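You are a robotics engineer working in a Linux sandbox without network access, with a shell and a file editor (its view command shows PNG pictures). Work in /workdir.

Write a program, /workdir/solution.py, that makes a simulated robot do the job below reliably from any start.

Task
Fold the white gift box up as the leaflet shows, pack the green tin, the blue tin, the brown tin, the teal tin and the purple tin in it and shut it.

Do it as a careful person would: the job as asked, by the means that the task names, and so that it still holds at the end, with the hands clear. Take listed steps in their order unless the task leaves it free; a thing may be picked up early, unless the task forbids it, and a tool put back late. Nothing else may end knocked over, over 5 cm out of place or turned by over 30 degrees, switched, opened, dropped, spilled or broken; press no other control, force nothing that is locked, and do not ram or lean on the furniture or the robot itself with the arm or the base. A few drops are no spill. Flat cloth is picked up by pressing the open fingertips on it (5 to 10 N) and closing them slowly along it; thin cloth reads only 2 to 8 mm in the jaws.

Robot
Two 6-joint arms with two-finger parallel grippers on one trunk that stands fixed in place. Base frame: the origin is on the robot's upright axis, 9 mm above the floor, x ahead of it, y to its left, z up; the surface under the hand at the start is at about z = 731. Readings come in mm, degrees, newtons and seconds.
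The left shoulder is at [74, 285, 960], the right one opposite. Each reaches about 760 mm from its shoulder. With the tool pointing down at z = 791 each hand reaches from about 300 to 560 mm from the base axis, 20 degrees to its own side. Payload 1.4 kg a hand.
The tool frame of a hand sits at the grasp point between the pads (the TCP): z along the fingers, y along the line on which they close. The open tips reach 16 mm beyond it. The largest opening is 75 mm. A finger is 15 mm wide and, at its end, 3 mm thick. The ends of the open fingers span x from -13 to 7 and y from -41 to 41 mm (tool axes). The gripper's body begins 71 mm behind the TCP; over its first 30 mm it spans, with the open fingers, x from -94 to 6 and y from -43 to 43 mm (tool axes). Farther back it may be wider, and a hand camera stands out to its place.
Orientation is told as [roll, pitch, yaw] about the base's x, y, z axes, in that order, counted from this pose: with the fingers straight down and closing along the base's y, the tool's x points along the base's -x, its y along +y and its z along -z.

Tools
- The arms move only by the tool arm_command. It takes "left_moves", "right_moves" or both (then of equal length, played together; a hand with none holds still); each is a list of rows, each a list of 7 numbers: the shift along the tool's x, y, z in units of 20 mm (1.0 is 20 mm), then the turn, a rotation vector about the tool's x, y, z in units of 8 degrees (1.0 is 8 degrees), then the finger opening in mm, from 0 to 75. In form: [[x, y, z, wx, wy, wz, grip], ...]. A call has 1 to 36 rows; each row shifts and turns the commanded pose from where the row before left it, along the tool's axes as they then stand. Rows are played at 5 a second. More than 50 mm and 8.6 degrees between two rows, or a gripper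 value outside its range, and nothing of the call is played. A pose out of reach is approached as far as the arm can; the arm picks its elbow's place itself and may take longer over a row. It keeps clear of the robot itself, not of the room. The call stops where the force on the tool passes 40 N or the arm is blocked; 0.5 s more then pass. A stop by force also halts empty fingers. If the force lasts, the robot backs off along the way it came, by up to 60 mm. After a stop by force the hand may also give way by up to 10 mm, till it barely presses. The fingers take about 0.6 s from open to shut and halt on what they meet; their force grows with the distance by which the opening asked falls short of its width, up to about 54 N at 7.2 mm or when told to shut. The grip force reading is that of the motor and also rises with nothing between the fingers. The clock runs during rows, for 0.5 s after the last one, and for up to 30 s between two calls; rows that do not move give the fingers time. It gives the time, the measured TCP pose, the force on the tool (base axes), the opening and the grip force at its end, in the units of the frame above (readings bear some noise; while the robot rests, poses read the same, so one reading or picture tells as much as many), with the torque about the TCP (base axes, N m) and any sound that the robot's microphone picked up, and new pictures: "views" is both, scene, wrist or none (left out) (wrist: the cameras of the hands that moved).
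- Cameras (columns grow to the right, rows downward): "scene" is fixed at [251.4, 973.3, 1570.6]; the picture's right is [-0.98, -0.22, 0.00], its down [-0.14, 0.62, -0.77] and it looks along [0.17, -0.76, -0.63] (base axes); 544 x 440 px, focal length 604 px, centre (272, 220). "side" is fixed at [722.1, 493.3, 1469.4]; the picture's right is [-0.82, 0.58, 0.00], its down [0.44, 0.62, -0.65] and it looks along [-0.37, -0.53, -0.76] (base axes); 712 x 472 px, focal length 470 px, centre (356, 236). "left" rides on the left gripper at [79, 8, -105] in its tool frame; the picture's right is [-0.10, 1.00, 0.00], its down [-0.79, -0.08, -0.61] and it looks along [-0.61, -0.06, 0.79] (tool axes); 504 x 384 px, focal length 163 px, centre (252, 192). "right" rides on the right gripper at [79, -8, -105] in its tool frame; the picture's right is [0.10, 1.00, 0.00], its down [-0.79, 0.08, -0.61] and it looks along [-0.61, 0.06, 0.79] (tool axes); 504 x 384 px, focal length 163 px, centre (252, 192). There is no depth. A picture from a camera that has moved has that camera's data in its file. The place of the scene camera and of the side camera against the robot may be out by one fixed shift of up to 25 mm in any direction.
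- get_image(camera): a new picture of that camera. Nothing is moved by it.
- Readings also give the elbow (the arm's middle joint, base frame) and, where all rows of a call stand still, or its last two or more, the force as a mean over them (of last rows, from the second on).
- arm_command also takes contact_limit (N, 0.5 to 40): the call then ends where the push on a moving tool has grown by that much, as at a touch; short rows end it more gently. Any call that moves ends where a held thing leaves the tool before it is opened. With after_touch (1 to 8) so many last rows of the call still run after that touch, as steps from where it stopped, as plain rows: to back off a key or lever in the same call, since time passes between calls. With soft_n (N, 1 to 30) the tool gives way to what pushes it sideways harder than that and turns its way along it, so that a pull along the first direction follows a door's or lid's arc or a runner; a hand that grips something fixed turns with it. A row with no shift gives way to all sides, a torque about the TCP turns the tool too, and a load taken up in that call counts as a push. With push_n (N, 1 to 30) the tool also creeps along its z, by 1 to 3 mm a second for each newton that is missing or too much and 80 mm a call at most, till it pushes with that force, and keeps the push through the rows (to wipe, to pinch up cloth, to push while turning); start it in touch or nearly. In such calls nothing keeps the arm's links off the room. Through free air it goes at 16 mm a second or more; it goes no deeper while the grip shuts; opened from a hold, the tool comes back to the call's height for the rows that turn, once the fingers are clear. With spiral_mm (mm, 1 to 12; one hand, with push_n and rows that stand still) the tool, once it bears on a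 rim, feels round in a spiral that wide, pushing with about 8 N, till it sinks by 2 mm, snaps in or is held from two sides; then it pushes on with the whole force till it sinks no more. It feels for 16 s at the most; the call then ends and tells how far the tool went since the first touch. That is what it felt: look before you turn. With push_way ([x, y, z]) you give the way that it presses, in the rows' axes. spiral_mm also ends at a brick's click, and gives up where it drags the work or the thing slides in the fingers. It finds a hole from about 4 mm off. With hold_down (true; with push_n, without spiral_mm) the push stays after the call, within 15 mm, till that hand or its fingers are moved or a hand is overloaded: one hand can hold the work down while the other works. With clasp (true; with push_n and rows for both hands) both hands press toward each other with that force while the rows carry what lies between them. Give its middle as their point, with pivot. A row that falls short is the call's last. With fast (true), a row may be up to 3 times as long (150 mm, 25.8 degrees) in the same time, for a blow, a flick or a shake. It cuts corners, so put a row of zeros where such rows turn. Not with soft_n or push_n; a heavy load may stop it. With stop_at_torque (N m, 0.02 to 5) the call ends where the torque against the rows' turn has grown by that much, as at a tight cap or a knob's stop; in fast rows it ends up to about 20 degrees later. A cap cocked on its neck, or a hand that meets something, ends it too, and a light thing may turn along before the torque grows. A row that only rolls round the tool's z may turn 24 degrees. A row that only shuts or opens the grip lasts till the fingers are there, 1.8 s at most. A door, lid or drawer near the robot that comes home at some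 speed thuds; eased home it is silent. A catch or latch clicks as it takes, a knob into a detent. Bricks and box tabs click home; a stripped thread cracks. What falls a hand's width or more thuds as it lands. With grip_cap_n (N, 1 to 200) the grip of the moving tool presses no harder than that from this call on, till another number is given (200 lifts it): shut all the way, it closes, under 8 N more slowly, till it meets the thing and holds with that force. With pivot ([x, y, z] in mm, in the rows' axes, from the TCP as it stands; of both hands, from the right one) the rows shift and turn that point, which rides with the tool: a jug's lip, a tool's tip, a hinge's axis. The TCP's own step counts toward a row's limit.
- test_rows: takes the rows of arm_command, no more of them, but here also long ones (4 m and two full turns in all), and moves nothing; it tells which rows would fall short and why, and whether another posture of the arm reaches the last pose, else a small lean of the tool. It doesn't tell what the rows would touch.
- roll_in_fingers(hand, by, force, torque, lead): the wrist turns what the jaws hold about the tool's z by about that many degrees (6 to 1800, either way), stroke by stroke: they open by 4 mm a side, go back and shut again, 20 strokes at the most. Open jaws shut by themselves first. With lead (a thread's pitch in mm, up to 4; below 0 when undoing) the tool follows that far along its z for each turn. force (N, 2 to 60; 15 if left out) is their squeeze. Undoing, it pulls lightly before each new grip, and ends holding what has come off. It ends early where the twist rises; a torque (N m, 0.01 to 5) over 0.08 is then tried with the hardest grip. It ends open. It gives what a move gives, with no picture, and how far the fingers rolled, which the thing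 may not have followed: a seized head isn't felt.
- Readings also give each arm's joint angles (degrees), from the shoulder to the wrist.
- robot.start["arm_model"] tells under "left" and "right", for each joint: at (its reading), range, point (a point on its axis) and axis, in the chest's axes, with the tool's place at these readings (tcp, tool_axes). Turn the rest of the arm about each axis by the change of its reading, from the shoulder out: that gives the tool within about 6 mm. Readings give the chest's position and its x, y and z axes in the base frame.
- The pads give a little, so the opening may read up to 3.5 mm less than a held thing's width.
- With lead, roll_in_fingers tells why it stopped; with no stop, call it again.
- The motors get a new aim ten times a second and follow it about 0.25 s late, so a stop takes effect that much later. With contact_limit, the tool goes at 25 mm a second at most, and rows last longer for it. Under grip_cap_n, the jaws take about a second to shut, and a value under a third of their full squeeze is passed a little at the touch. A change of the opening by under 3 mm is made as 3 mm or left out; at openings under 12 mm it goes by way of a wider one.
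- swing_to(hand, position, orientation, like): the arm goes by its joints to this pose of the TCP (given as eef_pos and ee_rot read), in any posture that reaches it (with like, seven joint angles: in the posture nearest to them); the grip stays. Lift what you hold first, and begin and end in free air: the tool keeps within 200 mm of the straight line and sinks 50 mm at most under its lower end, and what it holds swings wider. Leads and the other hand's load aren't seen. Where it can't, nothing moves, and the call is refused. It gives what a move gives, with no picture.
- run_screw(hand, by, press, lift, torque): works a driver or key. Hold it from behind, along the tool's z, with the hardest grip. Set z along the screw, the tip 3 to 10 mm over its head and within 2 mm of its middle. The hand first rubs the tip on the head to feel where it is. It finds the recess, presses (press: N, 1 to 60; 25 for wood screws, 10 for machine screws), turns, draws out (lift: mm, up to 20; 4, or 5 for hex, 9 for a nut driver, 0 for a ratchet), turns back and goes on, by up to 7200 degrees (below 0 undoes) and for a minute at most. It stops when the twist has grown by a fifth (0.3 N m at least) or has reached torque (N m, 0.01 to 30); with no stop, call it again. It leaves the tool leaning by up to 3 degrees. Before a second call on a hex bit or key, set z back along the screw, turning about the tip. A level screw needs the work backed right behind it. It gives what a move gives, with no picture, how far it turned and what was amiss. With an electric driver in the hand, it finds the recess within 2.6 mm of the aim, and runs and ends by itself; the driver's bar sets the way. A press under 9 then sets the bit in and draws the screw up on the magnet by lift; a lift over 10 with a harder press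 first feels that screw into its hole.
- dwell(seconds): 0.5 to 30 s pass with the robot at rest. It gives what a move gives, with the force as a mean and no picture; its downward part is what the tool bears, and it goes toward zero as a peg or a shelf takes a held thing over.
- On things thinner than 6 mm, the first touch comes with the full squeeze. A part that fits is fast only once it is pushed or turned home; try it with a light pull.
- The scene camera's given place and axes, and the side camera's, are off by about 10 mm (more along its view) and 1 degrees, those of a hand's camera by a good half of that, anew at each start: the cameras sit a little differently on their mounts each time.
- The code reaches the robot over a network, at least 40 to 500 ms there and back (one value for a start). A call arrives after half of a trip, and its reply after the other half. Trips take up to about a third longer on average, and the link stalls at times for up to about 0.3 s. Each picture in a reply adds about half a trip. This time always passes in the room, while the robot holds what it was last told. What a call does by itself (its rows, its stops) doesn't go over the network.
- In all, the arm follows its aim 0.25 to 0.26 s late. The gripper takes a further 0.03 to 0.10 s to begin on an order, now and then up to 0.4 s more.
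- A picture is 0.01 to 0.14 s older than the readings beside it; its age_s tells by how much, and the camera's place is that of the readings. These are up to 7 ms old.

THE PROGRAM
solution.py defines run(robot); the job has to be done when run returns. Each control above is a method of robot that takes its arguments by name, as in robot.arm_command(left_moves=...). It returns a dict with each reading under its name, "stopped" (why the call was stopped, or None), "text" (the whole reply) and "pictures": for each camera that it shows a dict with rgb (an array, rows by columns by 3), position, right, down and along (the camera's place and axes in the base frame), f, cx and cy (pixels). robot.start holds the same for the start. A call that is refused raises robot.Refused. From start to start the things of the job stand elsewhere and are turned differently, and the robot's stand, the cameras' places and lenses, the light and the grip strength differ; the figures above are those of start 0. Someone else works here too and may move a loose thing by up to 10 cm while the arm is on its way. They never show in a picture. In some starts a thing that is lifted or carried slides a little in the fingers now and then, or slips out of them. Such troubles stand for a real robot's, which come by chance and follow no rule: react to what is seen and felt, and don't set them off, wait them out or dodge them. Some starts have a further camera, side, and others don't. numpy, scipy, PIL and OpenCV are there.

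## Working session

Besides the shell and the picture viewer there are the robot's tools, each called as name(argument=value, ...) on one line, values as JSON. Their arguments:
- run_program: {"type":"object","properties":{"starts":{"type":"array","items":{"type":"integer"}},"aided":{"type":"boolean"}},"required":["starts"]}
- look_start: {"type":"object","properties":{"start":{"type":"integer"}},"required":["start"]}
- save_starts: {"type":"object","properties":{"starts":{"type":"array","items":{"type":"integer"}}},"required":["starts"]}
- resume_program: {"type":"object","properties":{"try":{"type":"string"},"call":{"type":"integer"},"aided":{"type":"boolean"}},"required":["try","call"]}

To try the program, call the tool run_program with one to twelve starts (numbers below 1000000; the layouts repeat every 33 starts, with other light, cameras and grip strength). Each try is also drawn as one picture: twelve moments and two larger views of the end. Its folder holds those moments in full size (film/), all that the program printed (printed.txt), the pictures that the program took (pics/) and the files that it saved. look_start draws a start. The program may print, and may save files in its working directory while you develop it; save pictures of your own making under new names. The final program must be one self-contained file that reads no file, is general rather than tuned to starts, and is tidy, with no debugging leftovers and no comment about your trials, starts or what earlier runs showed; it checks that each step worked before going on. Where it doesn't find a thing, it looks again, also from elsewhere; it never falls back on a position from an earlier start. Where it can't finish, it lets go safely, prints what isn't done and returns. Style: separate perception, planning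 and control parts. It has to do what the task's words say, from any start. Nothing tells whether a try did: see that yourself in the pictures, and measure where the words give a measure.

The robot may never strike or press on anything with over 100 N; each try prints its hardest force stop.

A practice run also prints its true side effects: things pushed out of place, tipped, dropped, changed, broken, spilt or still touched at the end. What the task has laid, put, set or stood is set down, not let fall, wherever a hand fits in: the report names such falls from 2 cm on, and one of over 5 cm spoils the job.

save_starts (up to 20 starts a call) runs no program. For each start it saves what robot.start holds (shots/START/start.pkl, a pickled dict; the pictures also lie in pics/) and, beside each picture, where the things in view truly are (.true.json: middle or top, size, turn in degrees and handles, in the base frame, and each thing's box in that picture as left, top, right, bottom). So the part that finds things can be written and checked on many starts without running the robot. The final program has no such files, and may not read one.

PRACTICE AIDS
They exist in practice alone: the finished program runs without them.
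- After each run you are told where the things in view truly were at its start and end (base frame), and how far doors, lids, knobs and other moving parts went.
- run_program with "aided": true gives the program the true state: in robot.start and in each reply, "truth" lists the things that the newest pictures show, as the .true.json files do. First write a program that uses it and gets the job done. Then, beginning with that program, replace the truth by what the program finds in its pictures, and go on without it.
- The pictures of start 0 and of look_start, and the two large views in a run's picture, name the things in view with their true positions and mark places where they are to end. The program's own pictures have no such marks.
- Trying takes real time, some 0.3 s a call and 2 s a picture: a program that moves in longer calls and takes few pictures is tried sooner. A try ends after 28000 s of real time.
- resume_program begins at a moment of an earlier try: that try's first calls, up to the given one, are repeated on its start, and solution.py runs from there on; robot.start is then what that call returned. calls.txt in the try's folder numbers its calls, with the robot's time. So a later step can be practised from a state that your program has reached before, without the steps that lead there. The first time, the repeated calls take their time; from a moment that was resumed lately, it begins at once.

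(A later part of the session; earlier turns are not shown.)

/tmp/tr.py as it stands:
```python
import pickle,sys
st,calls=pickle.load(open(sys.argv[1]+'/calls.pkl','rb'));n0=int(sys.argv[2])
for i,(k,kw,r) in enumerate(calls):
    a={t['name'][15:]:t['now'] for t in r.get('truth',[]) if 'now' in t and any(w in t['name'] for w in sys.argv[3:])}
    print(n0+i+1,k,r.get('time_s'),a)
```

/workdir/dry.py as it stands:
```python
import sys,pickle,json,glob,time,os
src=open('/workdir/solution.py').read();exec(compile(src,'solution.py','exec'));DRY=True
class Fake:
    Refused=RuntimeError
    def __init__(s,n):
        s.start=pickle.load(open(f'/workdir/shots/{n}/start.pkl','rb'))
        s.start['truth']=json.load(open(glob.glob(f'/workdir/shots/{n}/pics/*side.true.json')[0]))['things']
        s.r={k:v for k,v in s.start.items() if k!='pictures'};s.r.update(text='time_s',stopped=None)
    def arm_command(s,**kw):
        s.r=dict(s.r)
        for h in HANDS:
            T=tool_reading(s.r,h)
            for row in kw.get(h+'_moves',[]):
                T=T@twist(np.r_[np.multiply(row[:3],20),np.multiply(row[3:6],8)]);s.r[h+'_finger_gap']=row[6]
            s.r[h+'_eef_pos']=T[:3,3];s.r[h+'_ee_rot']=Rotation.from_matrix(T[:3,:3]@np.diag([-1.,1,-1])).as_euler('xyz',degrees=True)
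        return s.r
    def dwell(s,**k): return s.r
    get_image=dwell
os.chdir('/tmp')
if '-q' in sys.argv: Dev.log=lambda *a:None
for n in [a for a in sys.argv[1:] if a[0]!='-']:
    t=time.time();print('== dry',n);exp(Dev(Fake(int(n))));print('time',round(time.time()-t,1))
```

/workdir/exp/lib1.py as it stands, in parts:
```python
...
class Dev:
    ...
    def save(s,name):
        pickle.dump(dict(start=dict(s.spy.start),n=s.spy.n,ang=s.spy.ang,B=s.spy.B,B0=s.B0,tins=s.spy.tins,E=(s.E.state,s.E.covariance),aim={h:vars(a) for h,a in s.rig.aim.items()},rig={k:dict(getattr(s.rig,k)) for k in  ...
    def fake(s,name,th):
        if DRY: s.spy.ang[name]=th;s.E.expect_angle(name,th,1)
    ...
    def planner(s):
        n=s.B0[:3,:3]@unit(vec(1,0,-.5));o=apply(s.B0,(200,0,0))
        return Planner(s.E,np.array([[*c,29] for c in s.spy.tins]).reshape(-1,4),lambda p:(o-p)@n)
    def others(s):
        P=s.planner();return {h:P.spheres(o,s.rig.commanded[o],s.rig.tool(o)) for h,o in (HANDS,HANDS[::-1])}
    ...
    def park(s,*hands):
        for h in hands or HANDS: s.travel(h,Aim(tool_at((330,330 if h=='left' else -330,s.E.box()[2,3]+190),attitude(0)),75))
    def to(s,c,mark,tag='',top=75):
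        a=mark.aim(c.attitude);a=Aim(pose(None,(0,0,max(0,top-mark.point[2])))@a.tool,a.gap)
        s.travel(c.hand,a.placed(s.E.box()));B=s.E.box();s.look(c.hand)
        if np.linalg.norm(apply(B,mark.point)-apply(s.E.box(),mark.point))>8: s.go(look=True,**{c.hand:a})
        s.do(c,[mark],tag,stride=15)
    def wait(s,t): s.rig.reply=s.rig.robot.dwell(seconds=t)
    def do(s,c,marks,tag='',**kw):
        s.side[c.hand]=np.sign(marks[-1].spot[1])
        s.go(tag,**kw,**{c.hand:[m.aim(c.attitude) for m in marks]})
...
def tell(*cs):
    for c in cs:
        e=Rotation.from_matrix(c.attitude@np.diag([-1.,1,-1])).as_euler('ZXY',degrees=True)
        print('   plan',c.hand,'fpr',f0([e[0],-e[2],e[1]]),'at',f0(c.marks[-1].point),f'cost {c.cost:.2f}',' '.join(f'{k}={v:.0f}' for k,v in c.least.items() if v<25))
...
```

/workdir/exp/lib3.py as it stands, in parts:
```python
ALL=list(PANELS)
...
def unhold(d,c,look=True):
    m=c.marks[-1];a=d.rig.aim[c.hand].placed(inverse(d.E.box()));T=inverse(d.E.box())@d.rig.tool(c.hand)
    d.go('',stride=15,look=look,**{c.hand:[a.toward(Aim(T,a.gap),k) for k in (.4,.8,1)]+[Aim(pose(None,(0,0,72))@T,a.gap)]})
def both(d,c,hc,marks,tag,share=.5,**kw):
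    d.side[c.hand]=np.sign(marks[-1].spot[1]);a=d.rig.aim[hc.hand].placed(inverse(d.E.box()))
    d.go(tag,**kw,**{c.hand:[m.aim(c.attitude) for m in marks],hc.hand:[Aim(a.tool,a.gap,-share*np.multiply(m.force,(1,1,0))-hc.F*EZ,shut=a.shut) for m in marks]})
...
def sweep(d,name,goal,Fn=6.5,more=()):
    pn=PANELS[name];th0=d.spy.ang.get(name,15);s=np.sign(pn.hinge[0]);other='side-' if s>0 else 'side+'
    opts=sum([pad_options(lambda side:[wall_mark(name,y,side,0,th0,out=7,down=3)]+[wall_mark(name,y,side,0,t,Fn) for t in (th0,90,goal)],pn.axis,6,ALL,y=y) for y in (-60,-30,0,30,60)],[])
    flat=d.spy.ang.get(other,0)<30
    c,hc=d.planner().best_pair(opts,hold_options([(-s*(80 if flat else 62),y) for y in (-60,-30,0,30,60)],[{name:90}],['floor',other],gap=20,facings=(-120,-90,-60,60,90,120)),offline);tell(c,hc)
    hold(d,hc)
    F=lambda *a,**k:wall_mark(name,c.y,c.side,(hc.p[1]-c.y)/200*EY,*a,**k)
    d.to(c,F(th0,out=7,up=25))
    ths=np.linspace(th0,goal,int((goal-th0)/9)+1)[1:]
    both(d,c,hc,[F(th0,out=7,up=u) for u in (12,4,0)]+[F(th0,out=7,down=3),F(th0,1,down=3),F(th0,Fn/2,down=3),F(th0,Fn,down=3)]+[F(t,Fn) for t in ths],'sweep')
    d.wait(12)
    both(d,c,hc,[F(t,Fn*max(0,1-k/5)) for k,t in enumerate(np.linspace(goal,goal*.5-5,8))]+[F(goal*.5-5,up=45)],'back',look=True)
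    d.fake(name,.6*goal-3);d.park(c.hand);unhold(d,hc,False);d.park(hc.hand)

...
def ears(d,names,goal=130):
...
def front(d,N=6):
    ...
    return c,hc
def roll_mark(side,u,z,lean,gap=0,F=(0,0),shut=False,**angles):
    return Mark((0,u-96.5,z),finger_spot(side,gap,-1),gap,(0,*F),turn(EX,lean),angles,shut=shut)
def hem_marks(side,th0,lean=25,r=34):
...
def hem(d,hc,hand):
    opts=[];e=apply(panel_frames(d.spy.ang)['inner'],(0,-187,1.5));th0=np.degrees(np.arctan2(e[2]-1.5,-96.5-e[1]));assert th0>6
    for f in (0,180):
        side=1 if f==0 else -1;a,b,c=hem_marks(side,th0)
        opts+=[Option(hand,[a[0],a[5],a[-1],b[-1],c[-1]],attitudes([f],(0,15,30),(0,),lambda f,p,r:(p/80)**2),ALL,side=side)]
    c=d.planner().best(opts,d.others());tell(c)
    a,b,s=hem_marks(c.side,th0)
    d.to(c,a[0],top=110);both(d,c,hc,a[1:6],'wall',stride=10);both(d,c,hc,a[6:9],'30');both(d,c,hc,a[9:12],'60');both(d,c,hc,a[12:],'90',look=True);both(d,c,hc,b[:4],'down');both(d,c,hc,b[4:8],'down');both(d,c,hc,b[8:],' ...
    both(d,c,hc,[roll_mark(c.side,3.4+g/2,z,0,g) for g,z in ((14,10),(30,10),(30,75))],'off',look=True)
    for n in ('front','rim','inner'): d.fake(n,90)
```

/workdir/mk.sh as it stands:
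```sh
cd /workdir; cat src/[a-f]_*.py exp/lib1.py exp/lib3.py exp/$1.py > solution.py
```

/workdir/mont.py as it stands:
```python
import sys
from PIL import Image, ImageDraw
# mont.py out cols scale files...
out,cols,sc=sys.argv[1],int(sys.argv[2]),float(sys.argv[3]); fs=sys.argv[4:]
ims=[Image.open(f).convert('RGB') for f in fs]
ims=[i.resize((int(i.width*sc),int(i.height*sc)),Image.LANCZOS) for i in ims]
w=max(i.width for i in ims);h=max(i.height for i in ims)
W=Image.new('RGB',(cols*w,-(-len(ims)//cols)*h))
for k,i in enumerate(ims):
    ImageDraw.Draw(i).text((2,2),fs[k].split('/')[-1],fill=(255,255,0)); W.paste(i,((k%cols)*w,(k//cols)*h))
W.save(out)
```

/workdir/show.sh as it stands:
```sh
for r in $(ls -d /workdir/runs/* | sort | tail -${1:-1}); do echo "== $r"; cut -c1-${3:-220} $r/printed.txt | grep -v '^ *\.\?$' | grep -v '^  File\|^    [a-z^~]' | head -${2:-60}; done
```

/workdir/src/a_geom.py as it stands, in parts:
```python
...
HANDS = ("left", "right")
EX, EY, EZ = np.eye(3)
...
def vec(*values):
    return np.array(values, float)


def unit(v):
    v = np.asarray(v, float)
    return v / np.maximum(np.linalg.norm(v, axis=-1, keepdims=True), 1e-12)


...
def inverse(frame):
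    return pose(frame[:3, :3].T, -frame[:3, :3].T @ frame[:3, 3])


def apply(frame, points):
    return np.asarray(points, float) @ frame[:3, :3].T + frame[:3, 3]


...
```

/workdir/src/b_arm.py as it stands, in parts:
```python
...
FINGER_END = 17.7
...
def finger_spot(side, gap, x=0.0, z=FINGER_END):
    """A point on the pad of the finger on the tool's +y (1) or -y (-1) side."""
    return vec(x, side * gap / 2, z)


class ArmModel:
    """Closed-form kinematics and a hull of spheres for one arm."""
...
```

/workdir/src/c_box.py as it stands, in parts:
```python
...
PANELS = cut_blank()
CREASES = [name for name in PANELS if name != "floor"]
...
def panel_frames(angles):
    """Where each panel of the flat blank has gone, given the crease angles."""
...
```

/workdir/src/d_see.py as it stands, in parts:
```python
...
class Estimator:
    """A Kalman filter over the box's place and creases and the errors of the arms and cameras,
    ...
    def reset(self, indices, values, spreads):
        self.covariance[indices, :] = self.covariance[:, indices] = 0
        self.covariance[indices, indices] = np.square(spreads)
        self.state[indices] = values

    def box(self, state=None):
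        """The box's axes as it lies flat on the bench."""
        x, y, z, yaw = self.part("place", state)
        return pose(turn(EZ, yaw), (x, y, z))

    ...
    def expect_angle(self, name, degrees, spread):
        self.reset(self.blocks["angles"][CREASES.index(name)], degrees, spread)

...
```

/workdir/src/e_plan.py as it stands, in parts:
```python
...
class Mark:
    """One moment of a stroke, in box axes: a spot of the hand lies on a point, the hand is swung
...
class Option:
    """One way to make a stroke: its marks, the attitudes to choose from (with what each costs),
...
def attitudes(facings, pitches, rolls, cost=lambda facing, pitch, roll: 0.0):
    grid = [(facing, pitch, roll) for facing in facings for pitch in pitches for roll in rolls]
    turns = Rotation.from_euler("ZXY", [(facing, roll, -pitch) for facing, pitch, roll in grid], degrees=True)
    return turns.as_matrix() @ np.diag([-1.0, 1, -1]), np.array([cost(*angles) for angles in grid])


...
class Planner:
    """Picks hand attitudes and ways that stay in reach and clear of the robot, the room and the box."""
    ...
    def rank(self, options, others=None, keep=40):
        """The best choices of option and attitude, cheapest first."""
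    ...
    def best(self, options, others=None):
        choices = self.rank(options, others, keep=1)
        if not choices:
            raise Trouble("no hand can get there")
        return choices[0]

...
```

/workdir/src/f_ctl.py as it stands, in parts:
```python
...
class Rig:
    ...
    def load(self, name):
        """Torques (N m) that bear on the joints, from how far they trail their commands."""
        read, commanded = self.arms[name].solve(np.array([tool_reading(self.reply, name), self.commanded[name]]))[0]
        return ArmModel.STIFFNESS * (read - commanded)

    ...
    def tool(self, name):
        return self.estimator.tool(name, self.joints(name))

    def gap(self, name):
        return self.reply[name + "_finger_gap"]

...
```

```bash
cd /workdir && python3 - <<'E'
s=open('exp/lib3.py').read()
s=s.replace("""    d.wait(12)
    both(d,c,hc,[F(t,Fn*max""","""    for Fn in more:
        both(d,c,hc,[F(goal,Fn-2),F(goal,Fn),F(goal,Fn)],'more');d.wait(2)
        p=apply(inverse(d.E.box())@d.rig.tool(c.hand),finger_spot(c.side,d.rig.gap(c.hand),4))-pn.hinge;est=np.degrees(np.arctan2(p[2],s*p[0])+1.5/np.hypot(p[0],p[2]));print('   est',round(est),d.spy.ang.get(name))
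        if d.spy.ang.get(name,0)>148: break
    d.wait(10)
    both(d,c,hc,[F(t,Fn*max""")
open('exp/lib3.py','w').write(s)
E
cat > exp/e21.py <<'E'
RESUME=('037_start5','sides')
def exp(d):
    for n in ('side+','side-'): sweep(d,n,152,7,(11,15,19,23))
    d.save('sides')
    ears(d,['front ear+','front ear-'],120);ears(d,['back ear+','back ear-']);d.save('ears')
    c,hc=front(d);hem(d,hc,c.hand);d.park(c.hand);unhold(d,hc);d.park(hc.hand);d.save('front')
E
./mk.sh e21; python3 dry.py -q 5 | tail -3
```

```text
   plan right fpr [-0 -0 0] at [0 -88 10] cost 0.15 box=15 things=15
CKPT front 174
time 2.3
```

resume_program(try="runs/037_start5", call=81, aided=true)

```text
start 5: the program ran to its end; ended at 550 s after 125 calls; force stops 0; side effects: none; picture: runs/044_start5/film.png
truly, at the start (base frame, mm): white gift box middle [378.0, 47.0, 739.0], turned -2.0 degrees; tin middle [264.0, -175.0, 750.0], turned 125.0 degrees; white gift box inside top [378.0, 49.0, 740.0], turned -2.0 degrees; tin middle [385.0, -234.0, 750.0], turned 14.0 degrees; tin middle [685.0, -129.0, 750.0], turned 140.0 degrees; tin middle [490.0, -208.0, 750.0], turned -169.0 degrees; tin middle [610.0, -216.0, 750.0], turned -102.0 degrees; white gift box left side middle [265.0, 51.0, 739.0], turned to 0.0 degrees (shut 90.0, open 0.0); white gift box left front ear middle [262.0, -69.0, 739.0], turned to 0.0 degrees (shut 90.0, open 0.0); white gift box left back ear middle [269.0, 169.0, 739.0], turned to 0.0 degrees (shut 90.0, open 0.0); white gift box front wall middle [375.0, -71.0, 739.0], turned to -0.0 degrees (shut 90.0, open 0.0); white gift box inner wall middle [373.0, -120.0, 739.0], turned to 0.0 degrees (shut 90.0, open 0.0); white gift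 box wall top middle [374.0, -96.0, 739.0], turned to 0.0 degrees (shut 90.0, open 0.0); white gift box back wall middle [382.0, 166.0, 739.0], turned to -0.0 degrees (shut 90.0, open 0.0); white gift box right side middle [491.0, 44.0, 739.0], turned to 0.0 degrees (shut 90.0, open 0.0); driftwood stick middle [289.0, -392.0, 746.0], turned -97.0 degrees
truly, at the end (base frame, mm): white gift box middle [381.0, 48.0, 739.0], turned -2.0 degrees; tin middle [264.0, -175.0, 750.0], turned 125.0 degrees; white gift box inside top [381.0, 50.0, 740.0], turned -2.0 degrees; tin middle [385.0, -234.0, 750.0], turned 14.0 degrees; tin middle [685.0, -129.0, 750.0], turned 140.0 degrees; tin middle [490.0, -208.0, 750.0], turned -169.0 degrees; tin middle [610.0, -216.0, 750.0], turned -102.0 degrees; driftwood stick middle [289.0, -392.0, 746.0], turned -97.0 degrees; driftwood stick middle [347.0, -411.0, 746.0], turned -96.0 degrees; white gift box left lid wing middle [284.0, 285.0, 739.0], turned to 1.3 degrees (shut 90.0, open 0.0); driftwood stick middle [409.0, -390.0, 746.0], turned -92.0 degrees; white gift box lid middle [387.0, 279.0, 739.0], turned to -0.3 degrees (shut 90.0, open 0.0); white gift box lid flap middle [390.0, 388.0, 739.0], turned to 0.0 degrees (shut 90.0, open 0.0); white gift box left back ear middle [314.0, 149.0, 762.0], turned to 76.4 degrees (shut 90.0, open 0.0); driftwood stick middle [467.0, -428.0, 746.0], turned -100.0 degrees; white gift box right lid wing middle [491.0, 279.0, 739.0], turned to 1.3 degrees (shut 90.0, open 0.0)
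truly, parts that move: white gift box left side turns from 90 (shut) to 0 (open) degrees: 0 at the start, 0 to 88.7 on the way, 86 at the end; white gift box left front ear turns from 90 (shut) to 0 (open) degrees: 0 at the start, -10 to 131.8 on the way, 83.9 at the end; white gift box left back ear turns from 90 (shut) to 0 (open) degrees: 0 at the start, -10.1 to 129.8 on the way, 76.4 at the end; white gift box front wall turns from 90 (shut) to 0 (open) degrees: -0 at the start, -0.7 to 92.4 on the way, 51.1 at the end; white gift box inner wall turns from 90 (shut) to 0 (open) degrees: 0 at the start, -1.2 to 119.6 on the way, 70.2 at the end; white gift box wall top turns from 90 (shut) to 0 (open) degrees: 0 at the start, -1.6 to 59.1 on the way, 33.2 at the end; white gift box back wall turns from 90 (shut) to 0 (open) degrees: -0 at the start, -0 to 0.6 on the way, 0.2 at the end; white gift box right side turns from 90 (shut) to 0 (open) degrees: 0 at the start, 0 to 158.8 on the way, 87.7 at the end
                                                                                                                                                                                                                                                                                                                                                                                                                                                                                                                                                                                                                                                                                                                                                                                                                                                                                                                                                                                                                                                                                                                                                                                                                                                                                                                                                                                                                            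                                                                                                                                                                                                                                                                                                                                                                                                                                                                                                                                                                                                                                                                                                                                                                                                                                                                                                                                                                                                                                                                                                                                                                      .
```

```bash
cd /workdir && ./show.sh 1 90 250 | grep -v plan
```

```text
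== /workdir/runs/044_start5
85 hold | r aim[-60 4 5] at[-62 4 6] F[-0 -1 23] g19.8/0 [380 48 739 -2 0] 
89 sweep | l aim[64 64 18] at[65 59 28] F[3 3 10] g25.1/1 [380 48 739 -2 0] side+=139 back ear+=-8
90 more | l aim[65 64 18] at[64 60 26] F[5 4 12] g25.4/2 [380 48 739 -2 0] side+=142 back ear+=-17
   est 141 142.9
92 more | l aim[65 64 18] at[62 61 23] F[7 5 15] g25.7/2 [380 48 739 -2 0] side+=147 back ear+=-28
   est 150 151.9
97 back | l aim[107 63 76] at[108 65 73] F[0 -0 -1] g38.0/0 [380 48 739 -2 0] side+=95 back ear+=-41 front ear+=-73
104 hold | l aim[64 -4 6] at[63 -1 7] F[-1 1 22] g20.5/0 [380 48 739 -2 0] front ear+=-41
108 sweep | r aim[-65 -57 20] at[-48 -55 17] F[-0 -1 2] g25.1/0 [380 48 739 -2 0] 
109 more | r aim[-65 -57 20] at[-43 -57 13] F[-1 -1 2] g25.1/0 [380 48 739 -2 0] 
   est 170 85.9
111 more | r aim[-65 -57 20] at[-37 -58 11] F[-1 -1 3] g25.1/0 [380 48 739 -2 0] 
   est 174 85.9
113 more | r aim[-65 -57 20] at[-30 -60 8] F[-1 -1 3] g25.1/0 [380 48 739 -2 0] 
   est 177 85.9
115 more | r aim[-65 -57 20] at[-22 -60 7] F[-2 -1 3] g25.1/0 [380 47 739 -2 0] 
   est 178 85.9
   quality left 0.77
120 back | r aim[-107 -56 78] at[-105 -56 78] F[1 0 -1] g38.0/0 [380 47 739 -2 0] side-=70
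CKPT sides 123
127 hold | l aim[4 118 3] at[4 119 5] F[0 1 23] g59.7/0 [380 47 739 -2 0] 
131 ear | r aim[50 -82 20] at[58 -81 24] F[0 -1 1] g0.0/38 [380 47 740 -2 1] side+=92 front ear+=123
135 back | r aim[58 -116 74] at[59 -117 72] F[0 0 -2] g0.0/38 [380 47 739 -2 0] front ear+=72
139 ear | r aim[-64 -80 21] at[-72 -84 20] F[-0 -2 1] g0.0/38 [380 47 739 -2 0] side-=89 front ear-=131
143 back | r aim[-71 -119 72] at[-70 -119 73] F[-0 0 -1] g0.0/38 [380 47 739 -2 0] side-=86 front ear-=78
150 hold | r aim[5 -115 3] at[5 -111 4] F[-0 0 23] g59.7/0 [380 47 739 -2 0] 
154 ear | l aim[54 75 20] at[58 74 20] F[0 0 -1] g0.0/39 [380 47 739 -2 0] back ear+=132
158 back | l aim[59 116 74] at[61 114 72] F[0 -1 -2] g0.0/39 [380 47 739 -2 0] back ear+=79
162 ear | l aim[-58 74 20] at[-61 73 19] F[0 1 0] g0.0/39 [380 47 739 -2 0] side-=83 back ear-=130
166 back | l aim[-61 116 74] at[-60 117 73] F[1 -1 -3] g0.0/39 [380 47 739 -2 0] back ear-=76
CKPT ears 169
173 hold | l aim[2 64 3] at[3 65 4] F[0 1 27] g39.9/0 [380 47 739 -2 0] 
177 up | r aim[4 -161 64] at[3 -165 61] F[-0 -7 2] g70.6/2 [380 47 739 -2 0] front=30 inner=12 rim=13 side+=84 front ear+=75
178 held | r aim[4 -161 64] at[3 -165 60] F[-0 -7 2] g70.3/3 [380 47 739 -2 0] 
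181 down | r aim[4 -201 76] at[4 -197 76] F[-0 0 -0] g70.0/0 [380 47 739 -2 0] front=10 inner=-1 rim=-2 front ear+=72
185 wall | r aim[-1 -100 74] at[1 -99 73] F[0 -2 -0] g0.0/43 [380 47 739 -2 0] front ear-=89 front=86 inner=5 rim=6 side+=80 front ear+=89
186 30 | r aim[-1 -83 75] at[2 -80 79] F[-0 -5 5] g35.6/0 [380 47 739 -2 0] front ear-=104 front=92 inner=12 rim=16 front ear+=104
187 60 | r aim[-1 -69 63] at[1 -63 67] F[0 -2 6] g49.8/0 [380 47 739 -2 0] front ear-=102 rim=45 front ear+=102
190 90 | r aim[-0 -63 47] at[3 -59 50] F[0 -0 8] g56.4/1 [380 47 739 -2 0] front ear-=99 inner=40 rim=48 front ear+=98
   !! 191 ['stopped in row 4 (right hand): the held thing left the tool; the commanded pose is now the']
191 down | r aim[1 -63 34] at[1 -63 34] F[0 0 0] g37.3/2 [380 48 739 -2 0] side-=85 front ear-=94 front=90 inner=64 rim=55 front ear+=94
192 down | r aim[-1 -67 22] at[2 -64 23] F[0 -2 6] g34.3/2 [380 48 739 -2 0] inner=78 rim=57
195 down | r aim[-1 -66 10] at[3 -64 15] F[0 -2 6] g34.6/3 [380 48 739 -2 0] front ear-=92 inner=84 front ear+=92
   !! 196 ['stopped in row 5 (right hand): the held thing left the tool; the commanded pose is now the']
198 shut | r aim[2 -89 11] at[3 -89 13] F[0 0 0] g9.2/5 [380 47 739 -2 0] side-=88 front ear-=90 inner=120 rim=59 front ear+=90
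202 off | r aim[-3 -78 75] at[-3 -77 77] F[-0 1 -3] g29.7/0 [381 48 739 -2 0] front ear-=84 front=51 inner=70 rim=33 front ear+=85
CKPT front 206
```

```bash
cd /workdir && ls runs/044_start5/pics/*.png | tail -12; python3 /tmp/tr.py runs/044_start5 81 side "front" "wall top" inner | tail -26 | cut -c1-200; python3 mont.py v/m.png 2 1.4 $(ls runs/044_start5/pics/*.png | tail -9 | head -6)
```

```text
runs/044_start5/pics/224_right.png
runs/044_start5/pics/225_left.png
runs/044_start5/pics/227_right.png
runs/044_start5/pics/234_right.png
runs/044_start5/pics/235_left.png
runs/044_start5/pics/239_right.png
runs/044_start5/pics/240_left.png
runs/044_start5/pics/242_right.png
runs/044_start5/pics/243_left.png
runs/044_start5/pics/246_right.png
runs/044_start5/pics/247_left.png
runs/044_start5/pics/251_left.png
181 get_image None {'inner wall': -1.2, 'wall top': -1.6, 'front wall': 10.1, 'right front ear': 72.3, 'right side': 83.9, 'left side': 83.0, 'left front ear': 77.6}
182 arm_command 511.3 {'right side': 83.9, 'left side': 83.0, 'inner wall': -1.2, 'wall top': -1.6, 'front wall': 10.1, 'right front ear': 72.3, 'left front ear': 77.6}
183 get_image None {'right side': 83.9, 'left side': 83.0, 'inner wall': -1.2, 'wall top': -1.6, 'front wall': 10.1, 'right front ear': 72.3}
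184 arm_command 513.9 {'inner wall': -1.1, 'wall top': -1.6, 'front wall': 10.1, 'right side': 83.9, 'left side': 83.0, 'right front ear': 72.3}
185 arm_command 517.6 {'inner wall': 5.3, 'wall top': 6.5, 'front wall': 86.2, 'right front ear': 88.7, 'left front ear': 88.7, 'right side': 80.5}
186 arm_command 518.9 {'inner wall': 12.5, 'wall top': 15.9, 'front wall': 92.4, 'right front ear': 103.6, 'left front ear': 103.6, 'right side': 80.3}
187 arm_command 520.2 {'wall top': 44.9, 'inner wall': 13.2, 'front wall': 92.2, 'right front ear': 102.0, 'left front ear': 101.8, 'right side': 80.4}
188 arm_command 521.5 {'wall top': 48.5, 'inner wall': 40.4, 'front wall': 91.5, 'right front ear': 98.5, 'left front ear': 98.6, 'right side': 81.4}
189 get_image None {'wall top': 48.5, 'inner wall': 40.4, 'front wall': 91.5, 'right front ear': 98.5, 'left front ear': 98.6, 'right side': 81.4}
190 get_image None {'wall top': 48.5, 'inner wall': 40.4, 'front wall': 91.5, 'right front ear': 98.5, 'left front ear': 98.6, 'right side': 81.4}
191 arm_command 524.1 {'wall top': 55.4, 'inner wall': 64.5, 'front wall': 90.4, 'right front ear': 94.2, 'left front ear': 94.2, 'left side': 84.8}
192 arm_command 526.3 {'inner wall': 78.2, 'wall top': 57.4, 'front wall': 90.7, 'right front ear': 93.6, 'left front ear': 93.6, 'left side': 85.7}
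193 arm_command 527.8 {'inner wall': 83.5, 'front wall': 89.8, 'wall top': 56.9, 'right front ear': 92.1, 'left front ear': 92.1, 'left side': 85.9}
194 get_image None {'inner wall': 83.9, 'front wall': 89.8, 'wall top': 56.5, 'right front ear': 92.0, 'left front ear': 92.1, 'left side': 85.9}
195 get_image None {'inner wall': 83.9, 'front wall': 89.7, 'wall top': 56.4, 'right front ear': 91.8, 'left front ear': 91.9, 'left side': 85.9}
196 arm_command 530.8 {'inner wall': 119.6, 'front wall': 90.6, 'wall top': 59.1, 'right front ear': 90.0, 'left front ear': 90.0, 'left side': 87.6}
197 get_image None {'inner wall': 119.6, 'front wall': 90.6, 'wall top': 59.1, 'right front ear': 90.0, 'left front ear': 90.0, 'left side': 87.6}
198 get_image None {'inner wall': 119.6, 'front wall': 90.6, 'wall top': 59.1, 'right front ear': 90.0, 'left front ear': 90.0, 'left side': 87.6}
199 dwell 537.1 {'inner wall': 119.6, 'front wall': 90.6, 'wall top': 59.1, 'right front ear': 90.0, 'left front ear': 90.0, 'left side': 87.7}
200 arm_command 539.2 {'inner wall': 70.6, 'wall top': 33.2, 'front wall': 51.3, 'left front ear': 84.1, 'right front ear': 85.3, 'left side': 86.2}
201 get_image None {'inner wall': 70.3, 'wall top': 33.2, 'front wall': 51.1, 'left front ear': 84.0, 'right front ear': 85.3, 'left side': 86.1}
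202 get_image None {'inner wall': 70.2, 'wall top': 33.2, 'front wall': 51.1, 'left front ear': 83.9, 'right front ear': 85.2, 'left side': 86.1}
203 arm_command 544.2 {'left side': 86.0, 'right side': 87.7, 'left front ear': 83.9, 'inner wall': 70.2, 'right front ear': 85.2}
204 arm_command 546.5 {'left side': 86.0, 'right side': 87.7, 'inner wall': 70.2, 'left front ear': 83.9, 'right front ear': 85.2}
205 get_image None {'left side': 86.0, 'right side': 87.7, 'inner wall': 70.2, 'left front ear': 83.9, 'right front ear': 85.2}
206 arm_command 550.1 {}
```

View /workdir/v/m.png

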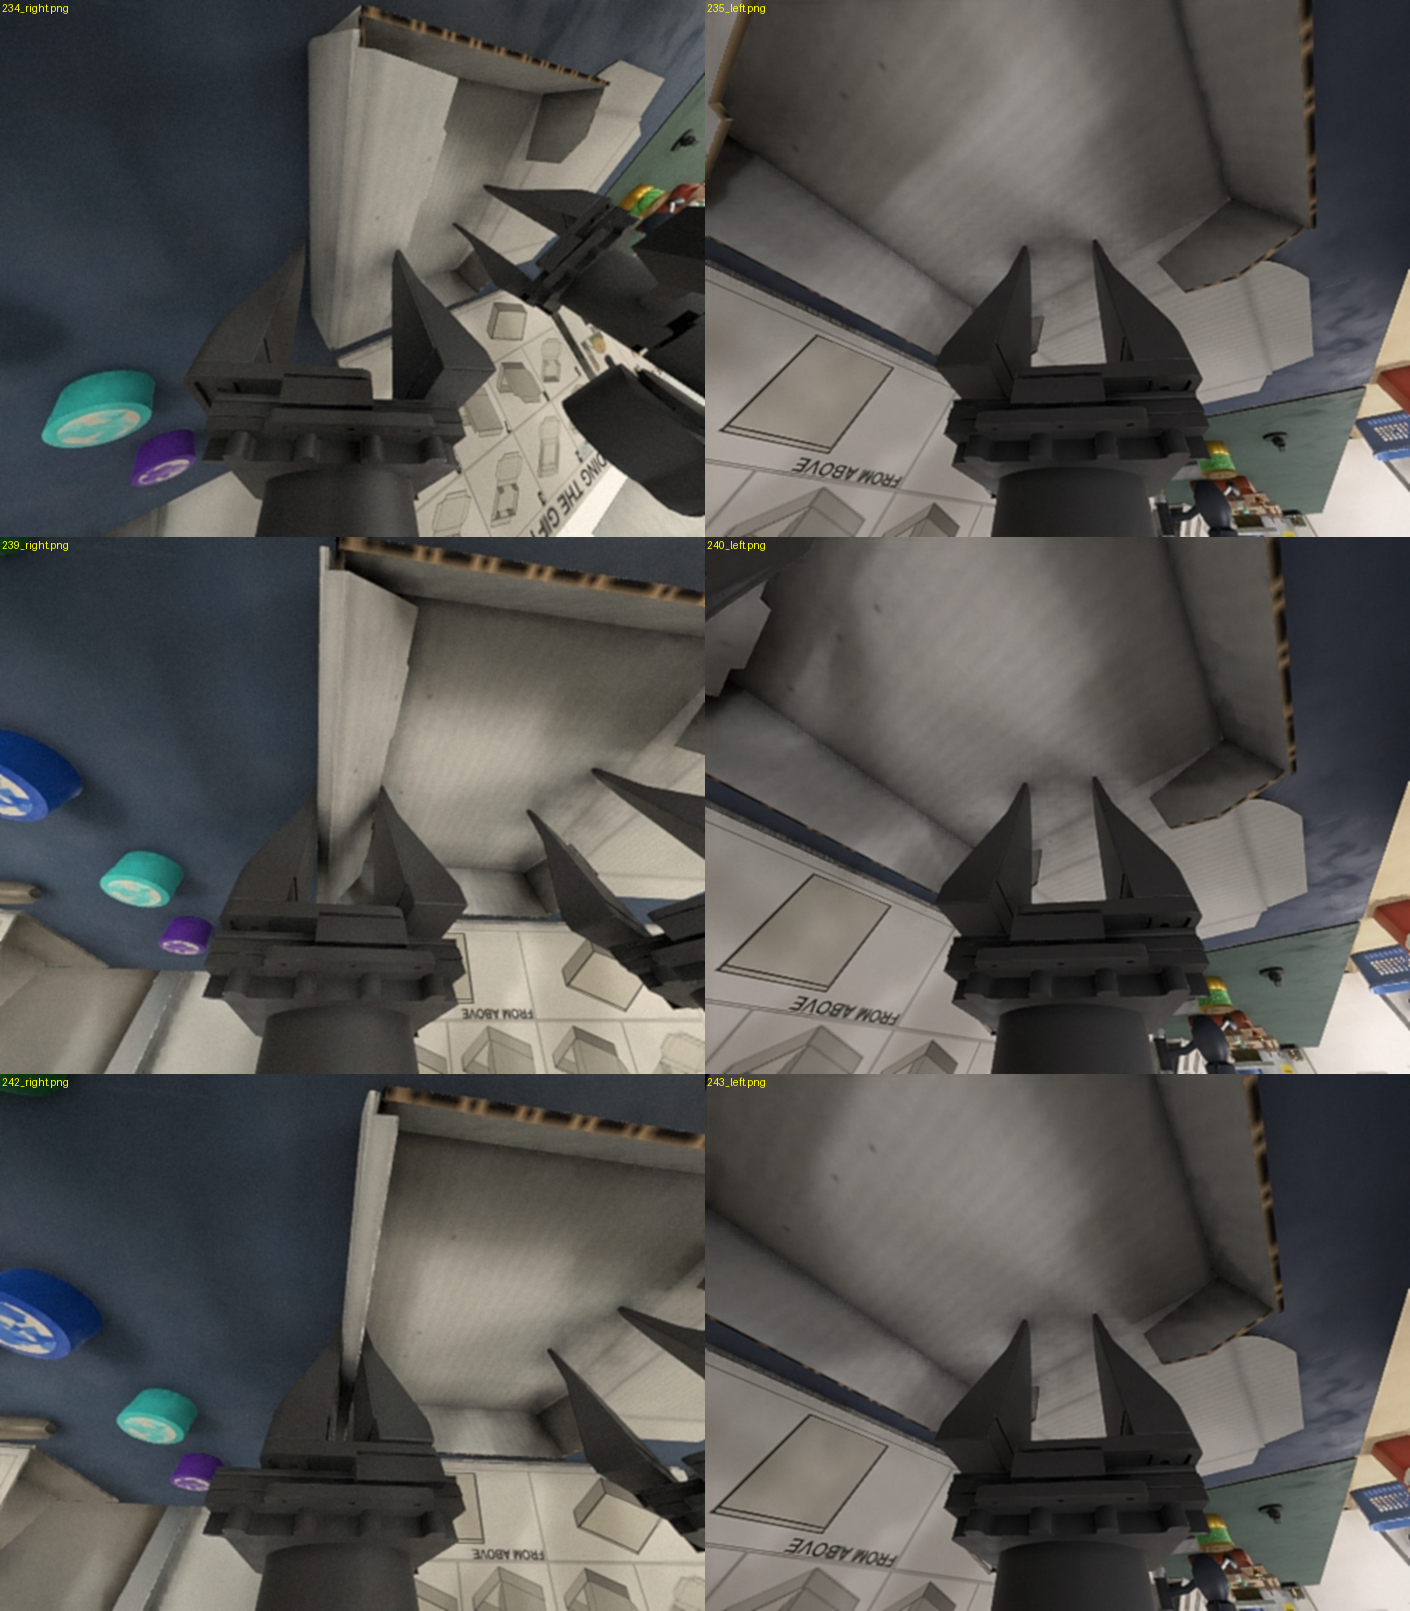

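```bash
cd /workdir && python3 - <<'E'
s=open('exp/lib3.py').read()
s=s.replace("return Mark((0,u-96.5,z),finger_spot","return Mark((HX,u-96.5,z),finger_spot").replace("def roll_mark(","HX=-45\ndef roll_mark(")
i=s.index("    d.to(c,a[0],top=110)")
s=s[:i]+"""    d.to(c,a[0],top=110);both(d,c,hc,a[1:6],'wall',stride=10);both(d,c,hc,a[6:12],'60');both(d,c,hc,a[12:],'90');both(d,c,hc,b,'down');both(d,c,hc,s[:5],'shut');both(d,c,hc,s[4:5],'shut')
    for n in ('front','rim','inner'): d.fake(n,90)
    unhold(d,hc)
    att=attitudes((-120,-105,-90,-75,-60,60,75,90),(-15,0,10,20,30),(-15,0,15),lambda f,p,r:(p/40)**2+(r/40)**2+((abs(f)-90)/60)**2)
    P=lambda x,z,F=0:Mark((x,-92,z),(-1,0,FINGER_END),0,(0,0,-F))
    pc=d.planner().best([Option(hc.hand,[P(x,60),P(x,46,25)],att,ALL,x=x) for x in (40,55,70)],d.others());tell(pc)
    d.to(pc,P(pc.x,60),top=90);d.do(pc,[P(pc.x,50)],'touch',stride=4)
    for F in (6,12,18,24,30): d.do(pc,[P(pc.x,48,F-3),P(pc.x,48,F)],'press',stride=4)
    d.wait(8)
    d.do(pc,[P(pc.x,48,F) for F in (20,10,0)]+[P(pc.x,100)],'free',look=True)
    d.do(c,[roll_mark(c.side,3.4+g/2,z,0,g) for g,z in ((14,10),(30,10),(30,75))],'off',look=True)
"""
s=s.replace("attitudes([f],(0,15,30),(0,),lambda f,p,r:(p/80)**2),ALL,side=side)]\n    c=d.planner().best(opts,d.others())","attitudes([f],(20,),(0,),lambda f,p,r:(p/80)**2),ALL,side=side)]\n    c=d.planner().best(opts,d.others())")
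open('exp/lib3.py','w').write(s)
E
cat > exp/e21.py <<'E'
RESUME=('044_start5','ears')
def exp(d):
    c,hc=front(d);hem(d,hc,c.hand);d.park(hc.hand);d.park(c.hand);d.save('front')
E
./mk.sh e21; python3 dry.py -q 5 | tail -5
```

```text
   plan left fpr [60 -0 0] at [0 60 3] cost 0.04 box=13
   plan right fpr [-0 20 0] at [-45 -88 10] cost 1.93 box=9 trunk=3 things=18 other arm=1
   plan left fpr [60 -15 0] at [70 -92 46] cost 1.67 reach=14 other arm=-0
CKPT front 200
time 0.7
```

resume_program(try="runs/044_start5", call=169, aided=true)

```text
start 5: the program ran to its end; ended at 574 s after 40 calls; force stops 0; side effects: none; picture: runs/045_start5/film.png
truly, at the start (base frame, mm): white gift box middle [378.0, 47.0, 739.0], turned -2.0 degrees; tin middle [264.0, -175.0, 750.0], turned 125.0 degrees; white gift box inside top [378.0, 49.0, 740.0], turned -2.0 degrees; tin middle [385.0, -234.0, 750.0], turned 14.0 degrees; tin middle [685.0, -129.0, 750.0], turned 140.0 degrees; tin middle [490.0, -208.0, 750.0], turned -169.0 degrees; tin middle [610.0, -216.0, 750.0], turned -102.0 degrees; white gift box left side middle [265.0, 51.0, 739.0], turned to 0.0 degrees (shut 90.0, open 0.0); white gift box left front ear middle [262.0, -69.0, 739.0], turned to 0.0 degrees (shut 90.0, open 0.0); white gift box left back ear middle [269.0, 169.0, 739.0], turned to 0.0 degrees (shut 90.0, open 0.0); white gift box front wall middle [375.0, -71.0, 739.0], turned to -0.0 degrees (shut 90.0, open 0.0); white gift box inner wall middle [373.0, -120.0, 739.0], turned to 0.0 degrees (shut 90.0, open 0.0); white gift box wall top middle [374.0, -96.0, 739.0], turned to 0.0 degrees (shut 90.0, open 0.0); white gift box back wall middle [382.0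, 166.0, 739.0], turned to -0.0 degrees (shut 90.0, open 0.0); white gift box right side middle [491.0, 44.0, 739.0], turned to 0.0 degrees (shut 90.0, open 0.0); driftwood stick middle [289.0, -392.0, 746.0], turned -97.0 degrees
truly, at the end (base frame, mm): white gift box middle [380.0, 52.0, 739.0], turned -2.0 degrees; tin middle [264.0, -175.0, 750.0], turned 125.0 degrees; white gift box inside top [380.0, 54.0, 740.0], turned -2.0 degrees; tin middle [385.0, -234.0, 750.0], turned 14.0 degrees; tin middle [685.0, -129.0, 750.0], turned 140.0 degrees; tin middle [490.0, -208.0, 750.0], turned -169.0 degrees; tin middle [610.0, -216.0, 750.0], turned -102.0 degrees; white gift box left lid wing middle [284.0, 290.0, 739.0], turned to 1.3 degrees (shut 90.0, open 0.0); driftwood stick middle [289.0, -392.0, 746.0], turned -97.0 degrees; driftwood stick middle [347.0, -411.0, 746.0], turned -96.0 degrees; white gift box lid middle [388.0, 284.0, 739.0], turned to 0.1 degrees (shut 90.0, open 0.0); driftwood stick middle [409.0, -390.0, 746.0], turned -92.0 degrees; white gift box lid flap middle [391.0, 392.0, 739.0], turned to 0.0 degrees (shut 90.0, open 0.0); white gift box left back ear middle [315.0, 154.0, 760.0], turned to 76.4 degrees (shut 90.0, open 0.0); driftwood stick middle [467.0, -428.0, 746.0], turned -100.0 degrees; white gift box back wall middle [384.0, 171.0, 739.0], turned to -0.1 degrees (shut 90.0, open 0.0)
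truly, parts that move: white gift box left side turns from 90 (shut) to 0 (open) degrees: 0 at the start, 0 to 89.7 on the way, 89.7 at the end; white gift box left front ear turns from 90 (shut) to 0 (open) degrees: 0 at the start, -10 to 131.8 on the way, 89.5 at the end; white gift box left back ear turns from 90 (shut) to 0 (open) degrees: 0 at the start, -10.1 to 129.8 on the way, 76.4 at the end; white gift box front wall turns from 90 (shut) to 0 (open) degrees: -0 at the start, -0.7 to 91.8 on the way, 89.3 at the end; white gift box inner wall turns from 90 (shut) to 0 (open) degrees: 0 at the start, -1.1 to 118.9 on the way, 86.6 at the end; white gift box wall top turns from 90 (shut) to 0 (open) degrees: 0 at the start, -1.6 to 94.4 on the way, 92.5 at the end; white gift box back wall turns from 90 (shut) to 0 (open) degrees: -0 at the start, -0.1 to 0.6 on the way, -0.1 at the end; white gift box right side turns from 90 (shut) to 0 (open) degrees: 0 at the start, 0 to 158.8 on the way, 89.7 at the end
                                                                                                                                                                                                                                                                                                                                                                                                                                                                                                                                                                                                                                                                                                                                                                                                                                                                                                                                                                                                                                                                                                                                                                                                                                                                                                                                                                                                                       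                                                                                                                                                                                                                                                                                                                                                                                                                                                                                                                                                                                                                                                                                                                                                                                                                                                                                                                                                                                                                                                                                                                                                                           .
```

```bash
cd /workdir && ./show.sh 1 90 250 | tail -22
```

```text
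177 up | r aim[4 -161 64] at[3 -165 60] F[-0 -6 2] g70.6/3 [380 47 739 -2 0] front=30 inner=12 rim=13 side+=84 front ear+=75
178 held | r aim[4 -161 64] at[3 -165 61] F[-0 -6 2] g70.3/2 [380 47 739 -2 0] 
181 down | r aim[4 -201 76] at[4 -197 76] F[-0 0 -0] g70.0/0 [380 47 739 -2 0] front=10 inner=-1 rim=-2 front ear+=72
   plan right fpr [-0 20 0] at [-45 -88 10] cost 1.90 box=9 trunk=2 things=16 other arm=2
185 wall | r aim[-46 -100 74] at[-45 -97 73] F[0 -2 -1] g0.0/43 [380 48 739 -2 0] side-=81 front ear-=88 front=83 inner=6 rim=19 side+=80
186 60 | r aim[-46 -69 63] at[-46 -60 66] F[0 -0 3] g49.5/0 [380 48 739 -2 0] front ear-=100 front=92 inner=14 rim=50
187 90 | r aim[-46 -62 46] at[-44 -57 50] F[-1 -1 8] g55.8/1 [380 48 739 -2 0] inner=42
188 down | r aim[-46 -66 10] at[-45 -61 15] F[-2 -2 8] g36.6/2 [380 48 739 -2 0] side-=86 front ear-=91 front=89 inner=83 rim=57 side+=86
   !! 189 ['stopped in row 5 (right hand): the held thing left the tool; the commanded pose is now the']
189 shut | r aim[-45 -88 12] at[-45 -88 12] F[0 0 0] g9.9/3 [380 48 739 -2 0] side-=88 inner=119 rim=59 side+=88
190 shut | r aim[-46 -88 10] at[-45 -87 12] F[-0 -1 4] g9.9/4 [380 48 739 -2 0] front ear+=90
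   plan left fpr [60 -15 0] at [70 -92 46] cost 2.15 reach=15 other arm=-1
197 touch | l aim[70 -93 50] at[70 -91 49] F[0 -0 -2] g0.0/39 [380 52 739 -2 0] 
198 press | l aim[70 -93 48] at[71 -91 50] F[0 0 5] g0.0/39 [380 52 739 -2 0] 
199 press | l aim[70 -93 48] at[71 -91 50] F[0 -0 11] g0.0/39 [380 52 739 -2 0] 
200 press | l aim[70 -93 48] at[71 -91 48] F[0 -0 17] g0.0/38 [380 52 739 -2 0] front ear-=90 inner=99 rim=81
   !! 201 ['heard: click, click']
201 press | l aim[70 -93 48] at[70 -90 47] F[-0 0 24] g0.0/38 [380 52 739 -2 0] 
202 press | l aim[70 -93 48] at[68 -89 42] F[0 -1 29] g0.0/38 [380 52 739 -2 0] inner=90 rim=90
205 free | l aim[70 -91 100] at[70 -91 97] F[-0 -0 -2] g0.0/39 [380 52 739 -2 0] side-=90 inner=86 rim=94 side+=90
207 off | r aim[-47 -79 75] at[-49 -82 74] F[1 1 -4] g29.7/0 [380 52 739 -2 0] rim=92
CKPT front 209
```

```bash
cd /workdir && cat dev.py; cat > /tmp/ws.py <<'E'
import pickle,sys,glob
for f in sorted(glob.glob('/workdir/src/[a-f]_*.py')): exec(open(f).read())
st=pickle.load(open('/workdir/shots/5/start.pkl','rb'));arms={h:ArmModel(h,st) for h in HANDS};E=Estimator(arms)
for n in CREASES[:9]: E.expect_angle(n,90,1)
def lidang(g): return dict(back=min(g,53)+max(0,g-105)/2,lid=max(0,g-53)-max(0,g-105)/2)
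def tw(name,phi,g,r,t):
    pn=PANELS[name];a={**lidang(g),name:phi};fr=panel_frames(a)[name];o=np.cross(EZ,pn.axis)
    return Mark(apply(fr,pn.hinge+r*o+t),(-1,0,FINGER_END),3,swing=fr[:3,:3],angles=a)
def atts(name,kmin):
    pn=PANELS[name];o=np.cross(EZ,pn.axis);up=EY if name!='flap' else -EX;out=[];lab=[]
    for k in range(0,161,10):
        z=-(np.cos(np.radians(k))*up+np.sin(np.radians(k))*o)
        for f in (1,-1):
            x=np.cross(f*EZ,z);blade_out=np.cross(z,-x)@np.cross(-up,o)>0
            if k>=kmin+(0 if blade_out else 35) and k<=(160 if name=='flap' else 120): out.append(np.column_stack([x,f*EZ,z]));lab.append((k,'out' if blade_out else 'in'))
    return np.array(out),lab
def best(P,name,p0,p1,g0,g1s):
    A,lab=atts(name,20 if p1>130 else 0);opts=[]
    for h in HANDS:
        for g1 in g1s:
            opts.append(Option(h,[tw(name,p,g,20,53*EY if name!='flap' else -40*EX) for p,g in zip(np.linspace(p0,p1,6),np.linspace(g0,g1,6))],(A,np.zeros(len(A))),list(PANELS),abs(g1-g0)/100,g1=g1))
    c=P.rank(opts,keep=1)
    if not c: return '       -          '
    c=c[0];k=lab[np.argmin(np.abs(A-c.attitude).sum((1,2)))]
    return f'{c.hand[0]} k{k[0]:3d}{k[1]:3s} g{c.g1:3d} {c.cost:4.1f}'
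if __name__=='__main__':
  for y in (50,-50):
    for yaw in (-20,0,20):
        E.reset(E.blocks['place'],[380,y,738,yaw],[1]*4);P=Planner(E,np.zeros((0,4)),lambda p:(vec(600,0,738)-p)@unit(vec(1,0,-.5)))
        for g0 in (25,52,80,105):
            gs=[g for g in (10,30,52,80,105,130) if abs(g-g0)<60]
            print(y,yaw,g0,' || '.join(' | '.join(best(P,n,*ph,g0,gs) for ph in (((25,155),(25,110),(80,155)) if n!='flap' else ((25,155),))) for n in ('wing+','wing-','flap')))
E
python3 /tmp/ws.py
```

```text
import pickle,sys,glob,json,time
for f in sorted(glob.glob('/workdir/src/*.py')): exec(compile(open(f).read(),f,'exec'))
np.set_printoptions(suppress=True,precision=1,linewidth=200)
def draw_last(E,k=2):
    v,hid,o,fits=E.last
    I=cv2.resize(v.rgb[...,::-1],None,fx=k,fy=k,interpolation=cv2.INTER_CUBIC)
    for p,f,c in zip(o.pixels,fits,o.on_card):
        cv2.circle(I,tuple(int(round(x)) for x in (p+.5)*k-.5),1,((255,200,0) if c else (0,255,0)) if f else ((255,0,255) if c else (0,0,255)),-1)
    return I
def grid(ims,cols,out='/workdir/v/m.png'):
    h=max(i.shape[0] for i in ims);w=max(i.shape[1] for i in ims)
    W=np.zeros((h*-(-len(ims)//cols),w*cols,3),np.uint8)
    for k,i in enumerate(ims): W[k//cols*h:k//cols*h+i.shape[0],k%cols*w:k%cols*w+i.shape[1]]=i
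    cv2.imwrite(out,W)
def draw_hull(pic,arms,tools,gaps,k=1.5):
    I=cv2.resize(np.asarray(pic['rgb'])[...,::-1],None,fx=k,fy=k);I=(255*(I/255.)**.6).astype(np.uint8);C=inverse(camera_pose(pic))
    for h in tools:
        c,r=arms[h].hull(tools[h],gaps[h]);c=apply(C,c)
        for p,rr in list(zip(c,r))[28:]:
            if p[2]>50: cv2.circle(I,(int(k*(pic['cx']+pic['f']*p[0]/p[2])),int(k*(pic['cy']+pic['f']*p[1]/p[2]))),int(k*pic['f']*rr/p[2]),(0,255,0) if h=='left' else (0,0,255),1)
    return I
50 -20 25        -           |        -           |        -           ||        -           | l k 70in  g 30  0.2 |        -           || l k 70out g 10  1.8
50 -20 52        -           |        -           | r k110in  g 52  1.4 ||        -           | l k 50in  g 52  0.3 |        -           || l k 80out g 10  1.4
50 -20 80        -           |        -           | r k100in  g 80  0.9 ||        -           | r k 70in  g 80  0.2 |        -           ||        -          
50 -20 105        -           |        -           | r k 80in  g105  4.9 ||        -           | r k 50in  g105  0.1 |        -           || r k100out g 52  8.0
50 0 25        -           |        -           | l k 90in  g 30  1.2 ||        -           | l k 40in  g 30  7.2 |        -           || l k 70out g 10  3.3
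50 0 52        -           | l k  0out g 80  1.2 | r k110in  g 52  2.1 ||        -           | r k110in  g 52  1.0 |        -           || l k 70out g 10  3.6
50 0 80        -           | l k  0out g 80  1.5 | r k 90in  g 80  0.9 ||        -           | r k 60in  g 80  0.0 |        -           || r k 50out g 30  9.7
50 0 105        -           |        -           | r k 80in  g105  4.7 ||        -           | r k 50in  g105  0.1 |        -           ||        -          
50 20 25        -           | l k 10out g 52  0.5 | l k 80out g 52  1.2 ||        -           |        -           |        -           ||        -          
50 20 52        -           | l k 10out g 52  0.1 | r k120in  g 52  4.6 || l k 50out g 30  7.9 | l k 50out g 52  0.6 | l k 60out g 30  4.5 ||        -          
50 20 80        -           | l k  0out g 80  0.6 | r k100in  g 80  1.5 || l k 60out g 30  5.0 | r k 60in  g 80  0.0 |        -           ||        -          
50 20 105        -           |        -           |        -           ||        -           | r k 50in  g105  0.1 |        -           ||        -          
-50 -20 25        -           |        -           |        -           ||        -           | l k 50in  g 30  0.2 |        -           || l k 70out g 10  1.8
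-50 -20 52        -           |        -           | r k100in  g 52  0.9 ||        -           | r k100in  g 52  0.1 |        -           || l k 70out g 10  2.0
-50 -20 80        -           |        -           | r k 90in  g 80  0.9 ||        -           | r k 50in  g 80  0.0 |        -           || r k 90in  g 30  2.0
-50 -20 105        -           |        -           |        -           ||        -           | r k 50in  g105  0.1 |        -           ||        -          
-50 0 25        -           | l k  0out g 52  1.0 | l k 70out g 30  1.8 ||        -           |        -           |        -           ||        -          
-50 0 52        -           | l k  0out g 52  0.6 | r k100in  g 52  0.9 ||        -           | l k 30out g 52  0.1 |        -           ||        -          
-50 0 80        -           |        -           | r k 90in  g 80  1.0 ||        -           | r k 50in  g 80  0.0 |        -           || r k 80out g 30  2.3
-50 0 105        -           |        -           |        -           ||        -           | r k 50in  g105  0.1 |        -           ||        -          
-50 20 25        -           | l k 10out g 30  0.1 | l k 80out g 30  1.1 ||        -           |        -           |        -           ||        -          
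-50 20 52        -           | l k 10out g 52  0.0 | r k110in  g 52  1.9 || l k 50out g 30  7.5 | l k 30out g 52  0.2 | l k 60out g 30  4.2 ||        -          
-50 20 80        -           | l k  0out g 80  0.6 |        -           || l k 50out g 30  8.2 | r k 60in  g 80  0.0 |        -           ||        -          
-50 20 105        -           |        -           |        -           ||        -           | r k 40in  g105  0.2 |        -           ||        -          
```

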